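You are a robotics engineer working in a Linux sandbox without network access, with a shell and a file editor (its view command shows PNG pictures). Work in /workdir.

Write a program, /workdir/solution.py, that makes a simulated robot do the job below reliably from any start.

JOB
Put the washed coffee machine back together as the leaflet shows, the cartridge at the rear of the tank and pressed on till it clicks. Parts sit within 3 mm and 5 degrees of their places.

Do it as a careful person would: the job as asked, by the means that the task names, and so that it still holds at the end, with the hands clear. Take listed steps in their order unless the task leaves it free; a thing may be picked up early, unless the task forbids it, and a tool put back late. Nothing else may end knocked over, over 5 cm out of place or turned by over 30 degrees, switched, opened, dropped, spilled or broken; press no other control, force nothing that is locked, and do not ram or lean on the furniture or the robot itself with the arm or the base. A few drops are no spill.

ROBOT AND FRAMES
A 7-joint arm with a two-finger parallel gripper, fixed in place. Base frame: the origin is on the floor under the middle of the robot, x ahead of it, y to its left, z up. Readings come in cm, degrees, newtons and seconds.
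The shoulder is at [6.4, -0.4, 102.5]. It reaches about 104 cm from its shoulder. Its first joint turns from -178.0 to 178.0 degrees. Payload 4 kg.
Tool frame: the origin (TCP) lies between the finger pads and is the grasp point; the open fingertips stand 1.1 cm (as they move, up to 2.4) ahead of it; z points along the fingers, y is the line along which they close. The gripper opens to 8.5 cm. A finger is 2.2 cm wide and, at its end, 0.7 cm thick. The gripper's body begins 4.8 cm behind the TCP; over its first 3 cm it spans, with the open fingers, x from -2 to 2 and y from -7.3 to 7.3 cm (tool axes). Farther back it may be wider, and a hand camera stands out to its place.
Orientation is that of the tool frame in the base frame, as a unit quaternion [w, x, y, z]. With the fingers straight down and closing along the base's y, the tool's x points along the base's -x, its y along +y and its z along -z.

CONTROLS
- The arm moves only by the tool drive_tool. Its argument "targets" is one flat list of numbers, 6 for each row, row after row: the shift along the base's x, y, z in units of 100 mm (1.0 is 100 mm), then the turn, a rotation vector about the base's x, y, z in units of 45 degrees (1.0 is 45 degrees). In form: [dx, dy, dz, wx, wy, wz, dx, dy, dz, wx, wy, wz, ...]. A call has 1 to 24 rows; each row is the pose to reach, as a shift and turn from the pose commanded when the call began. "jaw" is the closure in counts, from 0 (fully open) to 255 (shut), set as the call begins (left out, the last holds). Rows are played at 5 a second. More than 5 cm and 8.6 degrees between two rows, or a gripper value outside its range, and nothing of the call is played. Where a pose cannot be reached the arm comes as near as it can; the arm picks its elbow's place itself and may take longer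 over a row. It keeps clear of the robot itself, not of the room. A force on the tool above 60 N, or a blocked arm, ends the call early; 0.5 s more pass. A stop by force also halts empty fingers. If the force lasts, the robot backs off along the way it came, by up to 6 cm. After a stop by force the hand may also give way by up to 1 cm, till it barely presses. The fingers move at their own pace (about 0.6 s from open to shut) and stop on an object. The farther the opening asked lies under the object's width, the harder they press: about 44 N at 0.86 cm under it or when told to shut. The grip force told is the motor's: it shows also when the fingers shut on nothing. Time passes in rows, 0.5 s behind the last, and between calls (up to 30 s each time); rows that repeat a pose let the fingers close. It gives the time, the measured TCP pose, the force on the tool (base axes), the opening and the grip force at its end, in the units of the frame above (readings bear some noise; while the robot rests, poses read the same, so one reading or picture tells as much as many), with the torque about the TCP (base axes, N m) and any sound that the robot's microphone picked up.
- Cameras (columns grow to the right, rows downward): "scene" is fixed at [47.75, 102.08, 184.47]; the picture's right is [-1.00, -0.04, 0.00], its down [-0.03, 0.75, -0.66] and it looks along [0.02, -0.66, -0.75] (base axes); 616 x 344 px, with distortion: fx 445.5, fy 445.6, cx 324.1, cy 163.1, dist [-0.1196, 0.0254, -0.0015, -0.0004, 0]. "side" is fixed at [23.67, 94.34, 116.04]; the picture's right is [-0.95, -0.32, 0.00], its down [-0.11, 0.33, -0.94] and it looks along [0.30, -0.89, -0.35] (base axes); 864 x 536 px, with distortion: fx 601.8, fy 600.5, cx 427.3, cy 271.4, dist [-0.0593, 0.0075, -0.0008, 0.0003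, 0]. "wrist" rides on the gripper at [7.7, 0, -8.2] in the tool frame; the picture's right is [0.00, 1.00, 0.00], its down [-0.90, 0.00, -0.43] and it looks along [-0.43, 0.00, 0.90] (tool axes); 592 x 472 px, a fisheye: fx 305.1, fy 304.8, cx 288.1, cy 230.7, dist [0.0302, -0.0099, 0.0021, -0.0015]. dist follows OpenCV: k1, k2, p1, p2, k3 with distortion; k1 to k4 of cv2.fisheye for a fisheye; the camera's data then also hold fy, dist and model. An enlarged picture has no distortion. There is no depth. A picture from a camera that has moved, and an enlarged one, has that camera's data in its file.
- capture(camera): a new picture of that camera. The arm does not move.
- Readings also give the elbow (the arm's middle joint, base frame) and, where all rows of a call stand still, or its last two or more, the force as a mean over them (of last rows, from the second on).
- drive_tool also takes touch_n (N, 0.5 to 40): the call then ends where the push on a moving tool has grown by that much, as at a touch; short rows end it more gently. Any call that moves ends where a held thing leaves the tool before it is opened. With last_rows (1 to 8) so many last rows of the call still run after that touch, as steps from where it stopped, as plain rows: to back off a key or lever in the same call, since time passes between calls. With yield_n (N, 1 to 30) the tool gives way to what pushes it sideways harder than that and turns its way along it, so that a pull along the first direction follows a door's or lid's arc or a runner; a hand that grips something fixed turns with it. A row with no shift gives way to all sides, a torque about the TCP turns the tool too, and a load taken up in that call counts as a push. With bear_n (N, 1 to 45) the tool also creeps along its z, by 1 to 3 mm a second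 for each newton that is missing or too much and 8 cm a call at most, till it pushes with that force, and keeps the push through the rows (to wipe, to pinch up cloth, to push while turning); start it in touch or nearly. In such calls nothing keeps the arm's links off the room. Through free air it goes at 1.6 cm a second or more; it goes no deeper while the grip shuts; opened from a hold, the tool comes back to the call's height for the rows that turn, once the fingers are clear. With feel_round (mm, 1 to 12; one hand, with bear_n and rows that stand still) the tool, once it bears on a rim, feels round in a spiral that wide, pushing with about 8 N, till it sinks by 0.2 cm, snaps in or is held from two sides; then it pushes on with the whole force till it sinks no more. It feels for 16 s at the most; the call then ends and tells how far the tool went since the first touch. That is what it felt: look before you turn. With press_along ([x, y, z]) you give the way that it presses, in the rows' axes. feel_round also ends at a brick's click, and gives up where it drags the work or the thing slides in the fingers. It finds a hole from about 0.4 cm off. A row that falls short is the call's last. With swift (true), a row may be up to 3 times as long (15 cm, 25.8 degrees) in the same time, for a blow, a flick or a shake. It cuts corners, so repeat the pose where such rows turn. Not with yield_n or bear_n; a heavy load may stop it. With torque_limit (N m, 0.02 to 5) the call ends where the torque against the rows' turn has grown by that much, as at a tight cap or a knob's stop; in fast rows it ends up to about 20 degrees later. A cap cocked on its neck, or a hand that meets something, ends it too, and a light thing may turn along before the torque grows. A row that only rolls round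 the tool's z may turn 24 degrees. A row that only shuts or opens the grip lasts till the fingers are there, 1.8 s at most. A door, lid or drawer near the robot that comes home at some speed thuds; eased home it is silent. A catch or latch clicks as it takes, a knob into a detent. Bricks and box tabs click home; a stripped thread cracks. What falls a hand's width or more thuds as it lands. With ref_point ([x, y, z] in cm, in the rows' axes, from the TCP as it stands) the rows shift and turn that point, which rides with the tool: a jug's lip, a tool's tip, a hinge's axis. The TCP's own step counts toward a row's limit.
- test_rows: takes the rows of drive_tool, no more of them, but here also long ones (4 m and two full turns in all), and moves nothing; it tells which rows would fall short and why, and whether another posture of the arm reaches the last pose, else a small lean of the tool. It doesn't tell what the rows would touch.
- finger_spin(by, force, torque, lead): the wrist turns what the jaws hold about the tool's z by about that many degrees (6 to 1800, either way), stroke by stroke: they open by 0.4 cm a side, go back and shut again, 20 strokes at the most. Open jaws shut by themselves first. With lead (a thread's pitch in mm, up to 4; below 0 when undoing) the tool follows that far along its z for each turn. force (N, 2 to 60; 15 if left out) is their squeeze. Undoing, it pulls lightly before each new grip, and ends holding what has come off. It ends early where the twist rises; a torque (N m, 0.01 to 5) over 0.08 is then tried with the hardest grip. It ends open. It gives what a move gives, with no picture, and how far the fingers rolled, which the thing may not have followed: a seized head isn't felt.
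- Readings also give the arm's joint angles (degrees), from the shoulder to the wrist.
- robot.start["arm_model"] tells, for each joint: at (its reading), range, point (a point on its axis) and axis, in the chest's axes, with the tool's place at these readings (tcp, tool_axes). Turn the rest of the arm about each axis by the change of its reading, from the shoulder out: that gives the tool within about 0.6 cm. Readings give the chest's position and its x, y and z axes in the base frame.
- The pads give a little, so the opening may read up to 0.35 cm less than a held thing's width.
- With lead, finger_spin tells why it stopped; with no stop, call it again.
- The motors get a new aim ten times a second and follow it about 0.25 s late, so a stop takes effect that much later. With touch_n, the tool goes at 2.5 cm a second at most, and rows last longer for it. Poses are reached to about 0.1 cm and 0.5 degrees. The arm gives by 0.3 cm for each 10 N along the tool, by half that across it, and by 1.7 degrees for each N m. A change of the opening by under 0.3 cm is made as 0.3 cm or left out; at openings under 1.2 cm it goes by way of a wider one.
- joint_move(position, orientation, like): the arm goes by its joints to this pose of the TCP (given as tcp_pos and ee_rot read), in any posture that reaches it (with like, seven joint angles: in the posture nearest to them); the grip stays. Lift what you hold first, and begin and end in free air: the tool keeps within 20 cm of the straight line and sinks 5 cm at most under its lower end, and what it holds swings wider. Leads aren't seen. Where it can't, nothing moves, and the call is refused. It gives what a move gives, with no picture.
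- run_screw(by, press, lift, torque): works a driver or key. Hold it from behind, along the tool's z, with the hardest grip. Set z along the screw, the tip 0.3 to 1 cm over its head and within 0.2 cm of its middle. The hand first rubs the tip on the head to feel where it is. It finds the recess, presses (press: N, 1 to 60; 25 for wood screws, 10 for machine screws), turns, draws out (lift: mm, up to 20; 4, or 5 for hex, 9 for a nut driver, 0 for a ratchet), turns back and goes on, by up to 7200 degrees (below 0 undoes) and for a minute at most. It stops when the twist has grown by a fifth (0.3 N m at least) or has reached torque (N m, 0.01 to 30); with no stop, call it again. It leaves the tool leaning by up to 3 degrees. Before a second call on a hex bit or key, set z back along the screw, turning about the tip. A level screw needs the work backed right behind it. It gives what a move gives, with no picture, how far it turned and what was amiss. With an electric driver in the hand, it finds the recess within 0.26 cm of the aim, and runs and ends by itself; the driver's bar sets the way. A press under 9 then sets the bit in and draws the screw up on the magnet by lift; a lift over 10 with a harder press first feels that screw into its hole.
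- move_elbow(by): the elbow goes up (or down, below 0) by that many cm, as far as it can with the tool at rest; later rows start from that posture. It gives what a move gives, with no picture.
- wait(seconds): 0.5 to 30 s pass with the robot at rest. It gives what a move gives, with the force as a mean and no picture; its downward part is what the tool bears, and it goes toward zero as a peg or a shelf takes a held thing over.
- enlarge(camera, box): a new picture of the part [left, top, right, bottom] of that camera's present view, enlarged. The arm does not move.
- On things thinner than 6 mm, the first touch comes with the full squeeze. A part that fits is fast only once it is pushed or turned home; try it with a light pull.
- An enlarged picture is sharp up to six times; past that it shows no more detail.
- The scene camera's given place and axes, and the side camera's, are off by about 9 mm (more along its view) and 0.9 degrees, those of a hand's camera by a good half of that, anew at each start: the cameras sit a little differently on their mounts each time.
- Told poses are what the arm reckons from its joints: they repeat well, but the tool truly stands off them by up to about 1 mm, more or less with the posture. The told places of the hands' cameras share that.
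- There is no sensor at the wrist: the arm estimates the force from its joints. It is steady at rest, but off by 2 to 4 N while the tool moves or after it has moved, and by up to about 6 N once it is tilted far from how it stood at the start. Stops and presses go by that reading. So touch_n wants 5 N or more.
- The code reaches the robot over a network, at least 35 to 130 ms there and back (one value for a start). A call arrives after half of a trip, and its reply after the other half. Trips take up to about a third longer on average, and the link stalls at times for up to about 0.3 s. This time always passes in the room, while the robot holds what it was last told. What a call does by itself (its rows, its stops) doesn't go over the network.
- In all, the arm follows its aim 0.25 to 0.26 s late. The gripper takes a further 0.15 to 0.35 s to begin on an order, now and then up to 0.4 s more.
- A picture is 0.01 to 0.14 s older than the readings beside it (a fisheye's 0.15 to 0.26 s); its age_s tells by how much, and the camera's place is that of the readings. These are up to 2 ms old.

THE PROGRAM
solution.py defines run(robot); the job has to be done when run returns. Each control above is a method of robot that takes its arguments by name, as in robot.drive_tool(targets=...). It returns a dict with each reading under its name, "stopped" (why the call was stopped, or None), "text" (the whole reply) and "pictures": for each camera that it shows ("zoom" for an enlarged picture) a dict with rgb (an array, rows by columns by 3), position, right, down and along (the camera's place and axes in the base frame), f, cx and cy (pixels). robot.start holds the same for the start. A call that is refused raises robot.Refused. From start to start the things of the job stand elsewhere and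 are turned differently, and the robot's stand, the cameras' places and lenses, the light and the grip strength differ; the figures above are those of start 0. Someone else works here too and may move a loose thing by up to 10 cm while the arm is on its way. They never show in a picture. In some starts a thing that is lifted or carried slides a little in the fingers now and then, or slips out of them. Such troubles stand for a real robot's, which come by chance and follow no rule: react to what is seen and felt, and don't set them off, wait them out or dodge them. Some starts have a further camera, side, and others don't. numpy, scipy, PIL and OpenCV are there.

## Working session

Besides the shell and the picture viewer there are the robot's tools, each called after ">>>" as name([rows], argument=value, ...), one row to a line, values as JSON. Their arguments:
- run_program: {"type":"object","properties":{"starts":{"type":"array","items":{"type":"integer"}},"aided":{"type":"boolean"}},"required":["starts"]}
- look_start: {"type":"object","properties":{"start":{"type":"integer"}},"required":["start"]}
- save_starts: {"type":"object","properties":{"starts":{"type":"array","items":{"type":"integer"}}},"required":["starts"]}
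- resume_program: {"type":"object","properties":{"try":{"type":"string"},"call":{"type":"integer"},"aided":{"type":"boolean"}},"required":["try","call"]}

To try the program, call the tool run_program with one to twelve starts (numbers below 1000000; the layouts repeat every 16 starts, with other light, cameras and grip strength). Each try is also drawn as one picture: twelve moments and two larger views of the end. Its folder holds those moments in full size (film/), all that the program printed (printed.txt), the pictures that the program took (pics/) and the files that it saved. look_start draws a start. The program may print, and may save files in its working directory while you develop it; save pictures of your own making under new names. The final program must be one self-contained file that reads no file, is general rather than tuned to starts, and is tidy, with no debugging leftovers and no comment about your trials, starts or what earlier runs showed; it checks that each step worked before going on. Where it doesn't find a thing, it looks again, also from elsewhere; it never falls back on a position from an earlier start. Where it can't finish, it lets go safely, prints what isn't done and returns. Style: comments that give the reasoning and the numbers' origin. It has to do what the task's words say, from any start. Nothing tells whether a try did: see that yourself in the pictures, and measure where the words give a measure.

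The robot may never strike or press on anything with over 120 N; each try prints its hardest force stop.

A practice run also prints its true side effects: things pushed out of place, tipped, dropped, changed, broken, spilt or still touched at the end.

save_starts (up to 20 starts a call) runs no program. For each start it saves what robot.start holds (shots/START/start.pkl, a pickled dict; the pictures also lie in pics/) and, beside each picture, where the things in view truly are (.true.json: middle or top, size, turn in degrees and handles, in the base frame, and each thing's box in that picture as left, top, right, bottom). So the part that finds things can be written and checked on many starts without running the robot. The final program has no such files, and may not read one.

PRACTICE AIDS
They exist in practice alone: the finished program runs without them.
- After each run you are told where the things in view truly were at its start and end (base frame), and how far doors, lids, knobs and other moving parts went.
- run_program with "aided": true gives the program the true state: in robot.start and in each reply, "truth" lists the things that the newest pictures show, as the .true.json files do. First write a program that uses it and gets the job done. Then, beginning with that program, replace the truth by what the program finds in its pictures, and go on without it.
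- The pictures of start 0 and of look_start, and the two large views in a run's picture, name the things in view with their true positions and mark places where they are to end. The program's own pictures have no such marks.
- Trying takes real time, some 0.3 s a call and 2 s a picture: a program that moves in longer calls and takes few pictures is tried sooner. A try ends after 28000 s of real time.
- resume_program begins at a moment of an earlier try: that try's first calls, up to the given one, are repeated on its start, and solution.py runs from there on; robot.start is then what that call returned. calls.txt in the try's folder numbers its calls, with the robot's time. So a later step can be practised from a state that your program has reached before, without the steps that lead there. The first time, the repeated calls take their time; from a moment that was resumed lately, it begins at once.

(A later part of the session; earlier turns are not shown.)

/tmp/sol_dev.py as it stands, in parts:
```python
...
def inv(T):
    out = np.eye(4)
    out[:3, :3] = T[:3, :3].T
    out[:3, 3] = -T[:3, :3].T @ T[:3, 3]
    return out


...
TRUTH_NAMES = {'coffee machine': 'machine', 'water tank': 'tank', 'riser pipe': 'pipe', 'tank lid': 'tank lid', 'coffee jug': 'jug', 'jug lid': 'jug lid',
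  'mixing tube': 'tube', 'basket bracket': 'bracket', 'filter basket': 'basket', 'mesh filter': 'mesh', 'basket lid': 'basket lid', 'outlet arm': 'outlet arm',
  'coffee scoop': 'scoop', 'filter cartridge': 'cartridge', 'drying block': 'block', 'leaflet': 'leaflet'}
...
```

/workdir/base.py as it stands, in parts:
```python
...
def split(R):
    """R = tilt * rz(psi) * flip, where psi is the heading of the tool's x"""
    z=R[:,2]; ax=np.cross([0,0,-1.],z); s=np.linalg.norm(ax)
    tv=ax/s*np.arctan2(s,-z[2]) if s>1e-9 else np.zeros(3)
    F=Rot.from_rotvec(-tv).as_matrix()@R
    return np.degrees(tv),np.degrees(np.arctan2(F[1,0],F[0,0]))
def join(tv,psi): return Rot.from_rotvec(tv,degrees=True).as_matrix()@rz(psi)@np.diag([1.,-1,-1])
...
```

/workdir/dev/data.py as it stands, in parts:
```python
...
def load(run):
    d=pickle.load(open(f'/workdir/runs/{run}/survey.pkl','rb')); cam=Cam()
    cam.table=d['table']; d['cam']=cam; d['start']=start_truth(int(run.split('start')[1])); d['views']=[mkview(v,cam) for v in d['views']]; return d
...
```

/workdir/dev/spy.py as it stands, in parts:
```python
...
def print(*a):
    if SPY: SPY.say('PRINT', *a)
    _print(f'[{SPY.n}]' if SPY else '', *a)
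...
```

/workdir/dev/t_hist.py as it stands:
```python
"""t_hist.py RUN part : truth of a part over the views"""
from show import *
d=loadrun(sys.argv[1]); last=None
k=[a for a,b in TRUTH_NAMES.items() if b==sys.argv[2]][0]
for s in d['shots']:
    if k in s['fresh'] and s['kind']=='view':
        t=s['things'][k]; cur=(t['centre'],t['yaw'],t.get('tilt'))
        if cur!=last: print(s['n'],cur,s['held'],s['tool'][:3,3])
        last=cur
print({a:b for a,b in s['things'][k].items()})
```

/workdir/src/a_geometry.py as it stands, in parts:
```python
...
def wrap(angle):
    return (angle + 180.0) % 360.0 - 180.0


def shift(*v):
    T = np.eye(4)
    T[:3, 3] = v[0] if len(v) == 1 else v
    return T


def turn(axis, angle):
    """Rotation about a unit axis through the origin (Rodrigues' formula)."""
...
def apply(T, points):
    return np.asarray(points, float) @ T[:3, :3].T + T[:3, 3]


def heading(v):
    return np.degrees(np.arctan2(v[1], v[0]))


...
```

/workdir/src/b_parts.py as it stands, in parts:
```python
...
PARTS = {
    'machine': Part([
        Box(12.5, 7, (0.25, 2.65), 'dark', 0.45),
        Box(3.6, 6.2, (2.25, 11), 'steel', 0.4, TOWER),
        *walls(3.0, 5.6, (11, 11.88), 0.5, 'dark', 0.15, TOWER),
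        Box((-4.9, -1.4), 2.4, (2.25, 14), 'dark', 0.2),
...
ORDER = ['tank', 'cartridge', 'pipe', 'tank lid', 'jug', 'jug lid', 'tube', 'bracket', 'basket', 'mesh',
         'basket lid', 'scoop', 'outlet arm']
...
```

```bash
cd /workdir && for s in 3 4; do echo == $s; cat runs/016_start$s/printed.txt | cut -c1-150; n=$(grep '> review' runs/016_start$s/log.txt | tail -1 | cut -c2-5); W=170 ./lg 016_start$s $n 2000 '> |travel|\. (drive|joint)|view' | head -75; done
```

```text
== 3
[364] Trying again: the scoop has been moved.
[435] Not done: tank.
[437] OFF: 
[437] calls 437 time 891.6 cpu 80
[ 425 871.9] fit machine sup 0.62 n 3128 moved [0.09 0.09 0. ] [ 0. -0. -0.12]
[ 425 871.9] fit machine sup 0.62 n 3126 moved [0.09 0.09 0. ] [ 0. -0. -0.13]
[ 425 871.9] fit machine sup 0.61 n 3093 moved [0.84 0.09 0. ] [ 0. -0. -0.13]
[ 425 871.9] fit machine sup 0.62 n 3132 moved [-0.66 0.09 0. ] [ 0. -0. -0.13]
[ 425 871.9] fit machine sup 0.61 n 3092 moved [0.09 0.84 0. ] [ 0. -0. -0.13]
[ 425 871.9] fit machine sup 0.62 n 3130 moved [ 0.09 -0.66 0. ] [ 0. 0. -0.13]
[ 425 871.9] fit machine sup 0.62 n 3130 moved [0.09 0.09 0. ] [ 0. -0. 2.15]
[ 425 871.9] fit machine sup 0.62 n 3131 moved [0.09 0.09 0. ] [ 0. 0. -2.41]
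[ 425 871.9] < refit 0.16363295660488084 machine: d[ 0.15 0. -0.13] yaw 0.5 tilt 0.0/0 (5.1s)
[ 425 871.9] fit outlet arm sup 0.71 n 463 moved [-0.06 -0.09 -0.04] [ 1.01 -0.49 0.11]
[ 425 871.9] fit outlet arm sup 0.70 n 468 moved [-0.06 -0.09 -0.04] [ 1.03 -0.5 0.07]
[ 425 871.9] < settle 0.7055473033758938 outlet arm: d[ 0.05 -0. -0.07] yaw 0.0 tilt 1.1/1 (0.1s)
[ 425 871.9] fit outlet arm sup 0.72 n 457 moved [-0.01 0.01 0.05] [ 1.67 -0.91 0.06]
[ 425 871.9] fit outlet arm sup 0.69 n 465 moved [-0.01 0.03 0.05] [ 2.08 -1.08 0. ]
[ 425 871.9] < measure (np.float64(0.7055473033758938), np.True_) outlet arm: d[ 0.05 -0. -0.07] yaw 0.0 tilt 1.1/1 (0.2s)
[ 425 871.9] < sits True outlet arm: d[ 0.05 -0. -0.07] yaw 0.0 tilt 1.1/1 (5.6s)
[ 435 891.6] fit machine sup 0.69 n 3086 moved [-0.03 0.02 0. ] [ 0. 0. -0.13]
[ 435 891.6] fit machine sup 0.69 n 3081 moved [-0.04 0.02 0. ] [ 0. 0. -0.13]
[ 435 891.6] < refit 0.07396874831154406 machine: d[ 0.12 0.02 -0.13] yaw 0.4 tilt 0.0/0 (1.3s)
[ 435 891.6] fit tank sup 0.55 n 151 moved [ 0.12 -0.04 -0. ] [-0. 0. 0.89]
[ 435 891.6] fit tank sup 0.56 n 155 moved [ 0.13 -0.04 -0. ] [-0. 0. 0.85]
[ 435 891.6] fit tank sup 0.60 n 169 moved [ 0.14 -0.04 -0. ] [-0. 0. 1.25]
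[ 435 891.6] fit tank sup 0.56 n 153 moved [ 0.13 -0.03 -0. ] [-0. 0. -0.28]
[ 435 891.6] < settle 0.5993057997702882 tank: d[ 0.11 -0.09 -0.13] yaw 0.1 tilt 0.0/0 (0.2s)
[ 435 891.6] fit tank sup 0.63 n 150 moved [-0.06 0.04 -0.02] [-1.19 -0.01 0.95]
[ 435 891.6] fit tank sup 0.65 n 187 moved [-0.05 -0.03 0.2 ] [-0.05 1.88 1.91]
[ 435 891.6] fit tank sup 0.63 n 152 moved [ 0.38 0.04 -0.03] [-1.01 0.33 0.87]
[ 435 891.6] fit tank sup 0.65 n 207 moved [-0.4 -0.03 0.16] [-0.28 0.34 1.85]
[ 435 891.6] fit tank sup 0.65 n 192 moved [0.02 0.41 0.12] [-0.55 0.51 1.95]
[ 435 891.6] fit tank sup 0.63 n 151 moved [-0.06 -0.41 -0.13] [-1.09 -0.03 0.94]
[ 435 891.6] fit tank sup 0.57 n 205 moved [-0.04 -0. 0.12] [0.33 1.31 1.21]
[ 435 891.6] fit tank sup 0.66 n 211 moved [-0.05 0.04 -0.18] [-1.08 0.01 1.08]
[ 435 891.6] fit tank sup 0.65 n 152 moved [-0.08 -0.34 0.14] [ 3.07 -0.1 0.76]
[ 435 891.6] fit tank sup 0.63 n 151 moved [-0.05 0.43 -0.03] [-5.56 0.06 0.96]
[ 435 891.6] fit tank sup 0.64 n 153 moved [ 0.34 0.03 -0.08] [-1.22 4.37 1.02]
[ 435 891.6] fit tank sup 0.64 n 152 moved [-0.46 0.03 -0.1 ] [-1.1 -4.33 0.91]
[ 435 891.6] fit tank sup 0.65 n 151 moved [-0.07 0.04 -0.01] [-1.27 0.09 8.26]
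[ 435 891.6] fit tank sup 0.60 n 187 moved [-0.03 -0.03 0.14] [-0.15 1.09 -4.64]
[ 435 891.6] < measure (np.float64(0.6622828288761856), np.False_) tank: d[ 0.06 -0.05 0.14] yaw 1.2 tilt 1.1/0 (0.9s)
[ 435 891.6] fit tank lid sup 0.77 n 522 moved [ 0.08 -0. 0. ] [-0. 0. 0.42]
[ 435 891.6] fit tank lid sup 0.77 n 523 moved [ 0.08 -0. 0. ] [-0. 0. 0.41]
[ 435 891.6] < settle 0.7718131061417085 tank lid: d[ 0.07 0.01 -0.06] yaw -0.0 tilt 0.0/0 (0.1s)
[ 435 891.6] fit tank lid sup 0.80 n 536 moved [-0.01 0.01 0.03] [-0.41 0.16 -0.13]
[ 435 891.6] fit tank lid sup 0.79 n 538 moved [-0.01 0.01 0.03] [-0.38 0.15 -0.12]
[ 435 891.6] < measure (np.float64(0.7718131061417085), np.True_) tank lid: d[ 0.07 0.01 -0.06] yaw -0.0 tilt 0.0/0 (0.2s)
[ 435 891.6] fit jug sup 0.74 n 194 moved [-0.09 -0.05 0. ] [-0. -0. -0.78]
[ 435 891.6] fit jug sup 0.74 n 194 moved [-0.09 -0.05 0. ] [-0. -0. -0.78]
[ 435 891.6] < settle 0.7401031350960876 jug: d[-0.08 0.12 -0.1 ] yaw -0.4 tilt 0.0/0 (0.1s)
[ 435 891.6] fit jug sup 0.72 n 193 moved [-0.01 -0.02 0.06] [ 0.02 -0.07 0.01]
[ 435 891.6] fit jug sup 0.73 n 183 moved [-0.01 -0.02 0.06] [ 0.17 -0.05 -0.05]
[ 435 891.6] < measure (np.float64(0.7401031350960876), np.True_) jug: d[-0.08 0.12 -0.1 ] yaw -0.4 tilt 0.0/0 (0.2s)
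[ 435 891.6] fit bracket sup 0.68 n 294 moved [-0.03 0.06 -0.08] [ 0.43 0.78 -0.3 ]
[ 435 891.6] fit bracket sup 0.66 n 297 moved [-0.03 0.04 -0.07] [ 0.27 0.7 -0.45]
[ 435 891.6] fit bracket sup 0.68 n 289 moved [-0.05 0.02 -0.09] [ 0.91 0.45 -0.23]
[ 435 891.6] fit bracket sup 0.67 n 286 moved [-0.01 0.08 -0.06] [-0.1 0.94 -0.4 ]
[ 435 891.6] fit bracket sup 0.67 n 299 moved [-0.01 0.01 -0.18] [ 1.11 1.46 -0.59]
[ 435 891.6] fit bracket sup 0.68 n 297 moved [-0.06 0.1 0.02] [-0.29 0.01 -0.1 ]
[ 435 891.6] fit bracket sup 0.68 n 289 moved [ 0.11 0.21 -0.07] [0.37 0.58 1.75]
[ 435 891.6] fit bracket sup 0.68 n 301 moved [-0.17 -0.1 -0.1 ] [ 0.44 0.91 -2.37]
[ 435 891.6] < settle 0.6772460809350975 bracket: d[ 0.06 0.09 -0.13] yaw 0.1 tilt 0.9/1 (0.5s)
[ 435 891.6] fit bracket sup 0.68 n 300 moved [ 0. 0.05 -0.07] [0.4 0.86 0.48]
[ 435 891.6] fit bracket sup 0.69 n 294 moved [ 0. 0.02 -0.04] [0.12 0.85 0.29]
[ 435 891.6] < measure (np.float64(0.6772460809350975), np.True_) bracket: d[ 0.06 0.09 -0.13] yaw 0.1 tilt 0.9/1 (0.6s)
[ 435 891.6] fit basket lid sup 0.76 n 365 moved [-0.12 0.04 0. ] [0.16 0.98 0. ]
[ 435 891.6] fit basket lid sup 0.76 n 367 moved [-0.12 0.04 0. ] [0.16 0.96 0. ]
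[ 435 891.6] < settle 0.7604773634810378 basket lid: d[ 0.1 0.11 -0.1 ] yaw 0.0 tilt 1.0/1 (0.1s)
[ 435 891.6] fit basket lid sup 0.77 n 368 moved [ 0.01 -0.01 -0.02] [ 0.22 0.22 -0. ]
[ 435 891.6] fit basket lid sup 0.75 n 370 moved [ 0.01 -0.01 -0.02] [0.19 0.18 0. ]
[ 435 891.6] < measure (np.float64(0.7604773634810378), np.True_) basket lid: d[ 0.1 0.11 -0.1 ] yaw 0.0 tilt 1.0/1 (0.2s)
[ 435 891.6] fit outlet arm sup 0.71 n 405 moved [-0.05 -0.09 -0.01] [ 0.82 -0.56 -0.13]
[ 435 891.6] fit outlet arm sup 0.71 n 405 moved [-0.05 -0.09 -0.01] [ 0.87 -0.63 -0.15]
[ 435 891.6] < settle 0.7093734849759301 outlet arm: d[ 0.03 0.02 -0.05] yaw -0.3 tilt 1.0/1 (0.1s)
[ 435 891.6] fit outlet arm sup 0.73 n 404 moved [-0. 0. 0.05] [ 1.52 -0.85 0.16]
[ 435 891.6] fit outlet arm sup 0.74 n 388 moved [0. 0.01 0.05] [ 1.91 -1.28 0.13]
[ 435 891.6] < measure (np.float64(0.7093734849759301), np.True_) outlet arm: d[ 0.03 0.02 -0.05] yaw -0.3 tilt 1.0/1 (0.2s)
== 4
[64] Trying again: the cartridge is not where it was.
[350] Trying again: the machine is not where it was.
[388] The basket lid doesn't sit well and is set right.
[457] Trying again: the scoop has been moved.
[537] Not done: tank lid, basket lid.
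[539] OFF: basket lid [-0.17 -0.18 -0.03] yaw 0 tilt 2
[539] calls 539 time 1145.5 cpu 127
[ 527 1125.0] fit machine sup 0.62 n 3288 moved [-0.1 -0.19 0. ] [ 0. 0. -0.92]
[ 527 1125.0] fit machine sup 0.62 n 3289 moved [-0.1 -0.19 0. ] [ 0. 0. -0.89]
[ 527 1125.0] fit machine sup 0.62 n 3291 moved [ 0.65 -0.19 0. ] [ 0. 0. -0.92]
[ 527 1125.0] fit machine sup 0.62 n 3288 moved [-0.85 -0.19 0. ] [ 0. 0. -0.91]
[ 527 1125.0] fit machine sup 0.62 n 3289 moved [-0.1 0.56 0. ] [ 0. 0. -0.91]
[ 527 1125.0] fit machine sup 0.62 n 3291 moved [-0.1 -0.94 0. ] [ 0. 0. -0.9]
[ 527 1125.0] fit machine sup 0.62 n 3287 moved [-0.1 -0.19 0. ] [0. 0. 1.37]
[ 527 1125.0] fit machine sup 0.62 n 3287 moved [-0.1 -0.19 0. ] [ 0. 0. -3.19]
[ 527 1125.0] < refit 0.47482469188945153 machine: d[ 0.07 0.19 -0.29] yaw 0.2 tilt 0.0/0 (5.3s)
[ 527 1125.0] fit outlet arm sup 0.60 n 464 moved [ 0.12 0.02 -0.1 ] [ 0.74 -0.75 -0.08]
[ 527 1125.0] fit outlet arm sup 0.59 n 482 moved [ 0.11 0.01 -0.1 ] [ 0.83 -0.63 -0.17]
[ 527 1125.0] fit outlet arm sup 0.59 n 487 moved [ 0.02 0.02 -0.11] [ 0.88 -0.23 -0.39]
[ 527 1125.0] fit outlet arm sup 0.62 n 473 moved [ 0.17 0.01 -0.1 ] [ 0.85 -0.23 0.02]
[ 527 1125.0] fit outlet arm sup 0.64 n 482 moved [-0.05 -0.07 -0.13] [ 1.04 -0.3 -1.2 ]
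[ 527 1125.0] fit outlet arm sup 0.63 n 462 moved [0.14 0.05 0.08] [-0.77 -0.62 0.03]
[ 527 1125.0] fit outlet arm sup 0.64 n 482 moved [ 0.22 -0.07 0.04] [-0.4 -0.13 1.02]
[ 527 1125.0] fit outlet arm sup 0.63 n 460 moved [-0.13 0.04 -0.08] [ 0.67 -0.7 -2.2 ]
[ 527 1125.0] < settle 0.6420698223506458 outlet arm: d[ 0.01 0.11 -0.13] yaw -0.7 tilt 0.5/1 (0.4s)
[ 527 1125.0] fit outlet arm sup 0.65 n 482 moved [ 0.01 -0.02 0.03] [ 0.18 -1.49 -0.05]
[ 527 1125.0] fit outlet arm sup 0.59 n 486 moved [ 0.05 0.03 -0.03] [ 0.5 -0.29 -0.02]
[ 527 1125.0] fit outlet arm sup 0.63 n 483 moved [0.45 0.01 0.03] [ 0.2 -0.78 -0.03]
[ 527 1125.0] fit outlet arm sup 0.64 n 464 moved [-0.25 0.06 -0.12] [ 1.33 -2.24 1.28]
[ 527 1125.0] fit outlet arm sup 0.65 n 484 moved [0.01 0.41 0.03] [ 0.27 -1.04 -0.05]
[ 527 1125.0] fit outlet arm sup 0.64 n 485 moved [ 0.02 -0.47 0.01] [ 0.14 -1.14 -0.07]
[ 527 1125.0] fit outlet arm sup 0.62 n 472 moved [0.21 0.06 0.29] [ 1.03 -4.09 1.11]
[ 527 1125.0] fit outlet arm sup 0.65 n 483 moved [ 0.01 -0.03 -0.41] [ 0.26 -1.35 -0.02]
[ 527 1125.0] fit outlet arm sup 0.65 n 481 moved [ 0.01 -0.13 0.04] [ 4.74 -1.51 0.03]
[ 527 1125.0] fit outlet arm sup 0.61 n 475 moved [ 0.19 0.16 -0.14] [-3.06 -2.87 1.08]
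[ 527 1125.0] fit outlet arm sup 0.63 n 476 moved [ 0.17 -0.05 -0. ] [-0.23 0.27 -0.21]
[ 527 1125.0] fit outlet arm sup 0.63 n 491 moved [-0.11 -0.02 0.05] [ 0.62 -4.16 -0.01]
[ 527 1125.0] fit outlet arm sup 0.65 n 480 moved [ 0.02 -0.04 0.02] [ 0.04 -1.56 7.44]
[ 527 1125.0] fit outlet arm sup 0.64 n 464 moved [ 0.21 0.06 -0.14] [ 1.42 -2.99 -6.18]
[ 527 1125.0] < measure (np.float64(0.6420698223506458), np.True_) outlet arm: d[ 0.01 0.11 -0.13] yaw -0.7 tilt 0.5/1 (1.1s)
[ 527 1125.0] < sits True outlet arm: d[ 0.01 0.11 -0.13] yaw -0.7 tilt 0.5/1 (6.7s)
[ 537 1145.5] fit machine sup 0.60 n 3359 moved [ 0.12 -0.02 0. ] [ 0. 0. -0.4]
[ 537 1145.5] fit machine sup 0.60 n 3361 moved [ 0.12 -0.02 0. ] [ 0. 0. -0.4]
[ 537 1145.5] fit machine sup 0.60 n 3364 moved [ 0.87 -0.02 0. ] [ 0. 0. -0.41]
[ 537 1145.5] fit machine sup 0.60 n 3362 moved [-0.63 -0.02 0. ] [ 0. 0. -0.41]
[ 537 1145.5] fit machine sup 0.60 n 3361 moved [0.12 0.73 0. ] [ 0. 0. -0.4]
[ 537 1145.5] fit machine sup 0.60 n 3361 moved [ 0.12 -0.77 0. ] [ 0. 0. -0.4]
[ 537 1145.5] fit machine sup 0.60 n 3360 moved [ 0.12 -0.02 0. ] [0. 0. 1.87]
[ 537 1145.5] fit machine sup 0.60 n 3364 moved [ 0.12 -0.02 0. ] [ 0. 0. -2.69]
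[ 537 1145.5] < refit 0.2394932808841862 machine: d[ 0.19 0.17 -0.29] yaw -0.2 tilt 0.0/0 (5.1s)
[ 537 1145.5] fit tank lid sup 0.54 n 493 moved [-0.18 -0.02 0. ] [0. 0. 0.2]
[ 537 1145.5] fit tank lid sup 0.54 n 491 moved [-0.16 -0.02 0. ] [0. 0. 0.18]
[ 537 1145.5] fit tank lid sup 0.54 n 492 moved [-0.14 0.17 0. ] [0. 0. 0.14]
[ 537 1145.5] fit tank lid sup 0.54 n 492 moved [-0.2 -0.21 0. ] [0. 0. 0.2]
[ 537 1145.5] fit tank lid sup 0.55 n 483 moved [-0.3 -0.01 0. ] [0. 0. 0.1]
[ 537 1145.5] fit tank lid sup 0.56 n 490 moved [-0.06 -0.02 0. ] [-0. 0. 0.25]
[ 537 1145.5] fit tank lid sup 0.54 n 492 moved [-0.17 -0.02 0. ] [0. 0. 2.37]
[ 537 1145.5] fit tank lid sup 0.54 n 485 moved [-0.14 -0.02 0. ] [-0. 0. -2.05]
[ 537 1145.5] < settle 0 tank lid: d[ 0.33 0.17 -0.22] yaw 0.1 tilt 0.0/0 (0.4s)
[ 537 1145.5] fit tank lid sup 0.75 n 494 moved [-0.3 -0.04 0.31] [-0.8 0.84 -0.22]
[ 537 1145.5] fit tank lid sup 0.75 n 496 moved [-0.29 -0.04 0.3 ] [-0.72 0.9 -0.18]
[ 537 1145.5] < measure (np.float64(0.7541982121807892), np.False_) tank lid: d[0.03 0.14 0.09] yaw -0.1 tilt 1.2/0 (0.5s)
[ 537 1145.5] fit jug sup 0.64 n 268 moved [0.06 0.02 0. ] [-0. 0. -0.52]
[ 537 1145.5] fit jug sup 0.63 n 260 moved [0.05 0.01 0. ] [-0. 0. -0.51]
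[ 537 1145.5] fit jug sup 0.64 n 268 moved [ 0.04 -0.18 0. ] [-0. 0. -0.56]
[ 537 1145.5] fit jug sup 0.63 n 253 moved [0.06 0.19 0. ] [-0. 0. -0.31]
[ 537 1145.5] fit jug sup 0.62 n 258 moved [ 0.27 -0.03 0. ] [-0. 0. -0.35]
[ 537 1145.5] fit jug sup 0.63 n 273 moved [-0.16 0.04 0. ] [-0. 0. -0.62]
[ 537 1145.5] fit jug sup 0.63 n 271 moved [ 0.3 -0.02 0. ] [-0. 0. 6.89]
[ 537 1145.5] fit jug sup 0.53 n 255 moved [0.12 0.04 0. ] [-0. 0. 1.49]
[ 537 1145.5] < settle 0.6377127544167375 jug: d[ 0.22 0.28 -0.26] yaw -0.8 tilt 0.0/0 (0.5s)
[ 537 1145.5] fit jug sup 0.71 n 275 moved [-0.07 -0.01 0.2 ] [-0.14 0.23 0.03]
[ 537 1145.5] fit jug sup 0.70 n 272 moved [-0.07 -0.01 0.2 ] [-0.2 0.22 -0. ]
[ 537 1145.5] < measure (np.float64(0.7096591182308611), np.True_) jug: d[ 0.15 0.28 -0.06] yaw -0.7 tilt 0.3/0 (0.6s)
[ 537 1145.5] fit bracket sup 0.64 n 384 moved [-0.01 -0.01 0.02] [-0.14 0.85 -1.07]
[ 537 1145.5] fit bracket sup 0.64 n 399 moved [-0.01 -0.01 0.02] [-0.15 0.91 -0.98]
[ 537 1145.5] fit bracket sup 0.64 n 385 moved [-0.05 -0.01 0.01] [-0.11 0.28 -1.03]
[ 537 1145.5] fit bracket sup 0.62 n 391 moved [-0. -0.02 0.04] [-0.36 0.91 -0.47]
[ 537 1145.5] fit bracket sup 0.63 n 398 moved [-0.03 -0.06 -0.09] [ 1.05 0.66 -1.17]
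[ 537 1145.5] fit bracket sup 0.63 n 395 moved [0. 0.02 0.15] [-1.4 1.25 -0.91]
[ 537 1145.5] fit bracket sup 0.64 n 387 moved [ 0.21 -0.04 0.03] [-0.18 0.87 1. ]
[ 537 1145.5] fit bracket sup 0.63 n 399 moved [-0.25 0. 0.02] [-0.21 0.27 -2.46]
```

```bash
cd /workdir/dev && cat > ends.py <<'EOF'
"""ends.py RUNPREFIX.. : true end offsets (machine frame) of each part"""
from show import *
np.set_printoptions(suppress=True, precision=2, linewidth=220)
rows={}
runs=[r for p in sys.argv[1:] for r in sorted(glob.glob(f'/workdir/runs/{p}*'))]
for r in runs:
    try: d=pickle.load(open(r+'/shots.pkl','rb'))
    except Exception: continue
    st=d['shots'][-1]; T={TRUTH_NAMES.get(k):t for k,t in st['things'].items()}
    if 'machine' not in T: continue
    m=T['machine']
    # yaw from the believed pose is finer than the rounded truth
    yaw=heading(st['poses']['machine'][:3,0]); yaw=np.clip(m['yaw']+wrap(yaw-m['yaw']),m['yaw']-.5,m['yaw']+.5)
    M=shift(m['centre'])@turn(Z,yaw)@shift(-PARTS['machine'].model.middle-[0,.2,-.125])
    for n in ORDER:
        p=PARTS[n]; t=T.get(n)
        if t is None: continue
        dd=apply(inv(M),t['centre'])-apply(p.seat,p.model.middle)
        if np.linalg.norm(dd)<1.5: rows.setdefault(n,[]).append((r.split('start')[-1],dd))
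for n,v in rows.items():
    a=np.array([x for _,x in v])
    print(f'{n:11s} mean {a.mean(0)} sd {a.std(0)} max {np.linalg.norm(a,axis=1).max():.2f} |',' '.join(f'{s}:({x[0]*10:.1f},{x[1]*10:.1f})' for s,x in v) if len(v)<14 else '')
EOF
python3 ends.py 016 015_start5; for s in 0 9; do python3 t_hist.py 016_start$s mesh | tail -12 | cut -c1-120;  python3 t_hist.py 016_start$s basket | tail -6| cut -c1-120; done
```

```text
tank        mean [0.01 0.   0.  ] sd [0.07 0.09 0.  ] max 0.17 | 0:(0.1,-0.5) 1:(0.4,-0.2) 13:(0.0,-1.1) 2:(0.4,0.2) 3:(0.7,1.5) 4:(-1.3,-0.9) 7:(0.9,0.5) 9:(0.8,1.4) 5:(-1.0,-0.5)
cartridge   mean [0.02 0.01 0.08] sd [0.08 0.08 0.04] max 0.20 | 0:(0.4,-0.2) 1:(0.5,0.1) 13:(0.6,-1.1) 2:(0.4,0.2) 3:(1.0,1.4) 4:(-1.2,-0.7) 7:(0.5,0.9) 9:(0.6,0.9) 5:(-1.2,-0.5)
pipe        mean [-0.   -0.04  0.  ] sd [0.07 0.09 0.  ] max 0.19 | 0:(1.3,-1.4) 1:(-0.6,-0.3) 13:(0.0,-1.1) 2:(0.1,-0.8) 3:(0.7,1.5) 4:(-1.3,-0.9) 9:(-0.3,0.6) 5:(0.0,-0.5)
tank lid    mean [ 0.04 -0.01 -0.07] sd [0.08 0.09 0.  ] max 0.19 | 0:(1.1,-0.4) 1:(0.4,-0.2) 13:(-0.0,-0.1) 2:(0.4,0.2) 3:(0.7,1.5) 4:(-0.2,-1.8) 9:(1.6,0.2) 5:(-1.0,-0.5)
jug         mean [ 0.13  0.01 -0.03] sd [0.05 0.04 0.  ] max 0.22 | 0:(1.4,0.3) 1:(2.1,0.5) 13:(0.7,-0.1) 2:(1.7,-0.6) 3:(1.8,-0.4) 4:(0.9,0.3) 9:(0.9,0.4) 5:(0.7,0.4)
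jug lid     mean [0.02 0.03 0.  ] sd [0.07 0.05 0.  ] max 0.18 | 0:(0.5,0.5) 1:(0.4,0.1) 13:(-0.0,0.7) 2:(-0.3,0.6) 3:(1.7,-0.4) 4:(-0.7,-0.5) 9:(0.0,0.9) 5:(-0.0,0.3)
tube        mean [ 0.02  0.01 -0.  ] sd [0.07 0.06 0.  ] max 0.18 | 0:(0.5,0.5) 1:(0.4,0.1) 13:(-0.0,0.7) 2:(-0.3,0.6) 3:(1.7,-0.4) 4:(-0.7,-0.5) 9:(0.0,0.9) 5:(0.0,-0.7)
bracket     mean [-0.04  0.01 -0.09] sd [0.04 0.03 0.  ] max 0.13 | 0:(-0.6,-0.3) 1:(-0.8,0.0) 13:(0.0,0.3) 2:(-0.2,-0.5) 3:(0.3,0.1) 4:(-0.9,0.3) 9:(-0.5,0.4) 5:(-1.0,0.2)
basket      mean [-0.07  0.02 -0.07] sd [0.08 0.05 0.  ] max 0.20 | 0:(0.6,-0.5) 1:(-1.6,-0.2) 13:(-1.0,0.6) 2:(-0.3,0.6) 3:(-0.3,0.4) 4:(-1.7,-0.6) 9:(0.0,0.9) 5:(-1.0,0.3)
mesh        mean [ 0.    0.06 -0.03] sd [0.16 0.06 0.  ] max 0.28 | 0:(2.6,-0.2) 1:(-2.7,0.7) 13:(-0.0,0.7) 2:(0.7,0.3) 3:(0.3,-0.3) 4:(-1.8,0.4) 9:(1.2,1.7) 5:(-0.0,1.3)
basket lid  mean [-0.04 -0.03 -0.03] sd [0.09 0.1  0.  ] max 0.23 | 0:(0.8,-1.5) 1:(-1.6,-0.2) 13:(0.0,-0.3) 2:(0.7,0.3) 3:(-0.4,-1.0) 4:(-1.7,-1.6) 9:(0.0,0.9) 5:(-1.0,1.3)
scoop       mean [-0.03 -0.01 -0.07] sd [0.06 0.04 0.04] max 0.14 | 0:(0.6,-0.7) 1:(-0.9,-0.1) 13:(-0.3,-0.3) 2:(-0.7,0.0) 3:(1.0,-0.3) 4:(-0.3,-0.3) 9:(-0.8,0.3) 5:(-0.7,0.9)
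outlet arm  mean [ 0.01 -0.04 -0.1 ] sd [0.1  0.11 0.  ] max 0.31 | 0:(1.7,-2.4) 1:(-1.6,-0.3) 13:(-0.4,-1.2) 2:(1.1,0.1) 3:(0.5,-0.1) 4:(-0.4,-1.6) 9:(0.5,1.1) 5:(-0.5,0.9)
3 ([60.3, -22.6, 76.3], 79.0, 0) None [ 49.94  37.11 116.84]
302 ([60.3, -22.6, 77.6], 79.0, 0) mesh [ 60.24 -22.56  80.73]
305 ([63.5, -4.4, 100.0], -79.0, 0) mesh [ 63.49  -4.35 103.11]
307 ([63.4, -4.4, 96.9], -78.0, 0) mesh [ 63.41  -4.34 100.04]
313 ([63.5, -4.5, 90.0], -79.0, 1) None [63.43 -4.5  96.05]
335 ([63.3, -4.7, 90.0], -81.0, 1) None [63.27 -4.36 99.35]
{'name': 'mesh filter', 'centre': [63.3, -4.7, 90.0], 'size': [7.3, 7.3, 4.7], 'yaw': -81.0, 'tilt': 1, 'foot_top_z': [8
279 ([46.5, -34.7, 78.0], 117.0, 3) basket [ 42.39 -33.61  81.22]
282 ([63.4, -4.4, 100.6], -146.0, 1) basket [ 62.81  -8.64 103.62]
284 ([63.3, -4.5, 93.1], -146.0, 1) basket [62.71 -8.77 96.08]
289 ([63.4, -4.4, 90.2], -146.0, 1) None [62.72 -9.5  95.97]
335 ([63.3, -4.5, 90.2], -151.0, 1) None [63.27 -4.36 99.35]
{'name': 'filter basket', 'centre': [63.3, -4.5, 90.2], 'size': [9.0, 9.0, 6.0], 'yaw': -151.0, 'tilt': 1, 'foot_top_z':
4 ([48.2, 7.4, 76.3], 147.0, 0) None [ 50.62 -37.27 116.93]
305 ([48.2, 7.4, 77.6], 147.0, 0) mesh [48.23  7.41 80.59]
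308 ([65.0, -2.7, 99.8], 155.0, 0) mesh [ 65.04  -2.71 102.85]
310 ([65.0, -2.6, 97.0], 156.0, 0) mesh [65.05 -2.6  99.98]
316 ([64.9, -2.8, 90.0], 156.0, 1) None [65.01 -2.79 95.95]
440 ([65.1, -2.9, 90.0], 169.0, 1) None [ 63.75   4.23 101.16]
{'name': 'mesh filter', 'centre': [65.1, -2.9, 90.0], 'size': [7.3, 7.3, 4.7], 'yaw': 169.0, 'tilt': 1, 'foot_top_z': [8
285 ([64.9, -2.7, 100.5], -18.0, 1) basket [ 60.76  -2.36 103.45]
287 ([65.0, -2.9, 93.0], -18.0, 1) basket [60.77 -2.5  95.97]
292 ([64.9, -2.7, 90.3], -18.0, 1) None [59.93 -2.3  96.12]
316 ([64.9, -2.7, 90.2], -18.0, 1) None [65.01 -2.79 95.95]
440 ([65.0, -2.8, 90.2], -5.0, 1) None [ 63.75   4.23 101.16]
{'name': 'filter basket', 'centre': [65.0, -2.8, 90.2], 'size': [9.0, 9.0, 6.0], 'yaw': -5.0, 'tilt': 1, 'foot_top_z': [
```

```bash
cd /workdir && for s in 0 9; do a=$(grep '> put mesh' runs/016_start$s/log.txt | tail -1 | cut -c2-5);  W=200 ./lg 016_start$s $((a+3)) $((a+14)) '> |view|fit ' ; done; cat shots/0/pics/000_scene.true.json | head -c 1500
```

```text
[ 306 634.9] . drive 3 {'touch_n': 12.0} [ 63.41 -4.34 100.04] F [ 1.3 -0.6 -0.1] w 1.41 q [-5 39 -2 59 1 82 86] 
[ 307 634.9] < refit_held 0.9126262062972054 mesh: d[0.05 0.07 0.08] yaw 0.0 tilt 0.1/0 (0.1s)
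[ 307 634.9] < settle 0.790248116288815 basket: d[ 0.08 -0.01 0.14] yaw 0.0 tilt 1.1/1 (0.1s)
[ 307 634.9] < line_up None mesh: d[0.05 0.07 0.08] yaw 0.0 tilt 0.1/0; basket: d[ 0.08 -0.01 0.14] yaw 0.0 tilt 1.1/1 (0.4s)
[ 308 636.6] . drive 3 [ 63.41 -4.44 100.07] F [ 1.3 0. -0.2] w 1.41 q [-5 39 -2 59 1 82 85] 
[ 309 642.0] . drive 24 {'touch_n': 7.0} [63.52 -4.39 94.25] F [ 1.1 0. -0.6] w 1.41 q [-5 41 -2 65 1 74 85] 
[ 310 644.5] . drive 9 {'touch_n': 7.0} [63.44 -4.49 93.11] F [2.8 0.9 0.7] w 1.41 q [-6 41 -2 67 2 71 84] TOUCH@9
[ 310 644.5] < lower 0 (0.0s)
[ 311 646.5] . drive 5 {'jaw': 192} [63.43 -4.47 93.03] F [3.16 0.9 0.1 ] w 2.13 q [-6 41 -2 67 2 71 84] 
[ 312 648.2] . drive 6 [63.43 -4.5 96.05] F [1. 0. 0.3] w 2.17 q [-6 40 -2 64 2 76 84] 
[ 312 648.2] < put mesh: d[ 0.08 0.02 -6.8 ] yaw 0.0 tilt 0.0/0; machine: d[0.02 0.06 0.07] yaw -0.7 tilt 0.0/0 (1.0s)
[ 313 648.2] < settle 0.9058733614543453 mesh: d[-0.04 0.03 0.1 ] yaw 0.0 tilt 1.1/1 (0.1s)
[ 313 648.2] < measure (np.float64(0.9058733614543453), np.True_) mesh: d[-0.04 0.03 0.1 ] yaw 0.0 tilt 1.1/1 (0.1s)
[ 313 648.2] < sits True mesh: d[-0.04 0.03 0.1 ] yaw 0.0 tilt 1.1/1 (0.1s)
[ 313 648.2] < next_step t[0 c0.0] machine[0 c0.0] grips [0. 0. 1.1]a90w2.4/c0.0 (0.2s)
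[ 314 649.9] . drive 2 [ 63.43 -4.48 100.1 ] F [ 1.1 0.9 -2.2] w 2.13 q [-6 39 -2 59 2 82 85] 
[ 315 659.4] . joint 0 [ 59.01 -33.48 93.97] F [0.7 1.2 0.1] w 2.13 q [-31 49 3 51 -3 80 -87] 
[ 316 661.4] . drive 5 {'jaw': 153} [ 59.01 -33.48 93.98] F [ 0.55 1.01 -0.14] w 3.44 q [-31 49 3 51 -3 80 -87] 
[ 309 636.1] . drive 3 {'touch_n': 12.0} [65.05 -2.6 99.98] F [-0.7 -0.8 1.7] w 1.37 q [ -2 41 1 54 0 84 -76] 
[ 310 636.1] < refit_held 0.9103785516547319 mesh: d[ 0.06 0.02 -0.08] yaw 0.0 tilt 0.0/0 (0.1s)
[ 310 636.1] < settle 0.7854166746516222 basket: d[ 0.08 0. -0.13] yaw 0.0 tilt 0.6/1 (0.1s)
[ 310 636.1] < line_up None mesh: d[ 0.06 0.02 -0.08] yaw 0.0 tilt 0.0/0; basket: d[ 0.08 0. -0.13] yaw 0.0 tilt 0.6/1 (0.5s)
[ 311 637.9] . drive 3 [64.99 -2.69 99.92] F [-0.6 -0.2 1.2] w 1.37 q [ -2 41 2 54 0 84 -77] 
[ 312 643.5] . drive 24 {'touch_n': 7.0} [64.99 -2.73 94.11] F [-0.9 0.4 0.2] w 1.37 q [ -2 43 2 62 -1 75 -77] 
[ 313 646.1] . drive 9 {'touch_n': 7.0} [65.01 -2.79 92.97] F [-0.8 0.5 0.8] w 1.37 q [ -2 43 2 64 -1 73 -77] TOUCH@9
[ 313 646.1] < lower 0 (0.0s)
[ 314 648.1] . drive 5 {'jaw': 192} [65.01 -2.8 92.88] F [-0.78 0.48 -0.1 ] w 2.15 q [ -2 43 2 64 -1 73 -77] 
[ 315 649.9] . drive 6 [65.01 -2.79 95.95] F [-0.7 0.7 -0.5] w 2.15 q [ -2 42 2 60 -1 77 -77] 
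[ 315 649.9] < put mesh: d[-0.02 -0.08 -7.07] yaw 0.0 tilt 0.0/0; machine: d[ 0.16 0.11 -0.1 ] yaw 0.3 tilt 0.0/0 (1.0s)
[ 316 649.9] < settle 0.8824392505485812 mesh: d[ 0.12 0.07 -0.07] yaw 0.0 tilt 1.7/1 (0.1s)
[ 316 649.9] < measure (np.float64(0.8824392505485812), np.True_) mesh: d[ 0.12 0.07 -0.07] yaw 0.0 tilt 1.7/1 (0.1s)
[ 316 649.9] < sits True mesh: d[ 0.12 0.07 -0.07] yaw 0.0 tilt 1.7/1 (0.2s)
[ 316 649.9] < next_step t[0 c0.0] machine[0 c0.0] grips [0. 0. 1.1]a90w2.4/c0.0 (0.3s)
[ 317 651.7] . drive 2 [64.98 -2.76 99.76] F [-1.3 -0.6 0.7] w 2.15 q [ -2 41 2 55 -1 83 -76] 
[ 318 653.8] . joint 0 [ 59.59 -31.01 93.77] F [-1.1 1.9 0.3] w 2.15 q [-30 48 1 54 -1 79 -90] 
[ 319 655.8] . drive 5 {'jaw': 153} [ 59.6 -31.04 93.81] F [-1.2 1.78 0.15] w 3.44 q [-30 48 1 54 -1 79 -90] 
{"time_s": 0.0, "things": [{"name": "coffee machine", "centre": [64.1, 0.5, 82.5], "size": [25.0, 14.0, 17.0], "yaw": -98.0, "tilt": 0, "foot_top_z": [74.0, 91.0], "box": [265, 110, 323, 172]}, {"name": "water tank", "centre": [76.9, 21.0, 79.0], "size": [5.8, 11.0, 10.0], "yaw": -115.0, "tilt": 0, "foot_top_z": [74.0, 84.0], "box": [223, 156, 268, 202]}, {"name": "riser pipe", "centre": [48.5, 34.5, 80.2], "size": [1.2, 1.2, 11.7], "yaw": -90.0, "tilt": 0, "foot_top_z": [74.4, 86.1], "box": [336, 206, 342, 227]}, {"name": "tank lid", "centre": [66.4, 38.0, 75.2], "size": [5.8, 11.0, 2.5], "yaw": -22.0, "tilt": 0, "foot_top_z": [74.0, 76.5], "box": [256, 218, 293, 257]}, {"name": "coffee jug", "centre": [72.1, -21.6, 78.0], "size": [13.1, 9.2, 8.0], "yaw": -87.0, "tilt": 0, "foot_top_z": [74.0, 82.0], "box": [266, 73, 292, 111]}, {"name": "jug lid", "centre": [70.1, -44.0, 75.1], "size": [7.6, 7.4, 2.2], "yaw": -160.0, "tilt": 0, "foot_top_z": [74.0, 76.2], "box": [282, 55, 301, 67]}, {"name":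 "mixing tube", "centre": [48.5, 27.5, 78.6], "size": [2.2, 2.1, 8.5], "yaw": -90.0, "tilt": 0, "foot_top_z": [74.4, 82.9], "box": [336, 190, 343, 206]}, {"name": "basket bracket", "centre": [44.3, -12.1, 75.4], "size": [13.4, 8.6, 2.8], "yaw": 141.0, "tilt": 0, "foot_top_z": [74.0, 76.8], "box": [337, 102, 372, 131]}, {"name": "filter basket", "centre": [46.5, -34.7, 77.0], "size": [9.0, 9.0, 6.0], "yaw": 117.0, "tilt": 0, "foot_top_z": [74.0, 80.0], "box": [338, 59, 362, 83]}, {"name":
```

View /workdir/start0/pics/000_side.png

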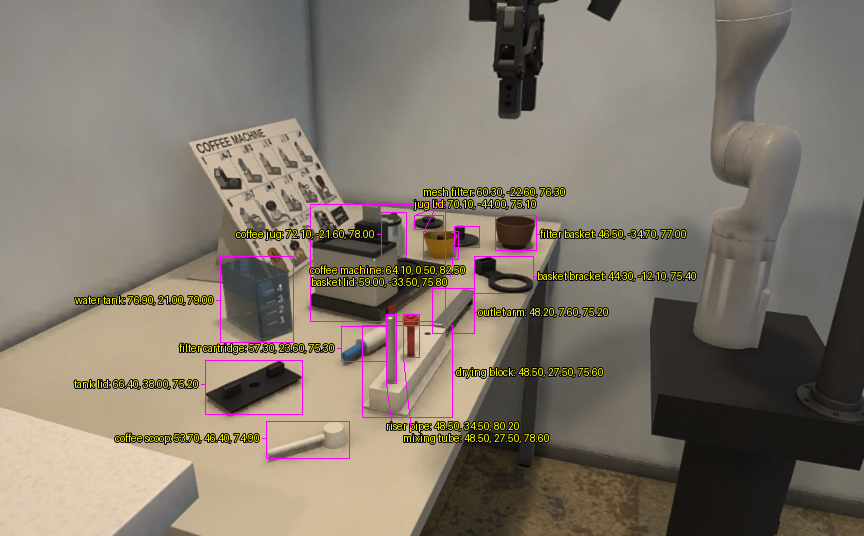

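```bash
cd /workdir && ls runs/016_start0 runs/016_start0/film start0 start0/pics; tail -5 runs/016_start0/calls.txt; ls runs/016_start0/pics | wc -l; du -sh runs; df -h . | tail -1
```

```text
runs/016_start0:
calls.txt
film
film.png
log.txt
pics
printed.txt
shots.pkl
solution.py

runs/016_start0/film:
00_0s.png
01_31s.png
02_98s.png
03_128s.png
04_170s.png
05_221s.png
06_313s.png
07_387s.png
08_481s.png
09_603s.png
10_831s.png
11_908s.png

start0:
pics

start0/pics:
000_scene.json
000_scene.png
000_side.json
000_side.png
000_wrist.json
000_wrist.png
436 900.3 s joint_move
437 901.1 s drive_tool
438 901.2 s enlarge
439 907.9 s capture
440 908.0 s capture
284
3.0G	runs
/dev/vda        252G  4.5G   77G   6% /
```

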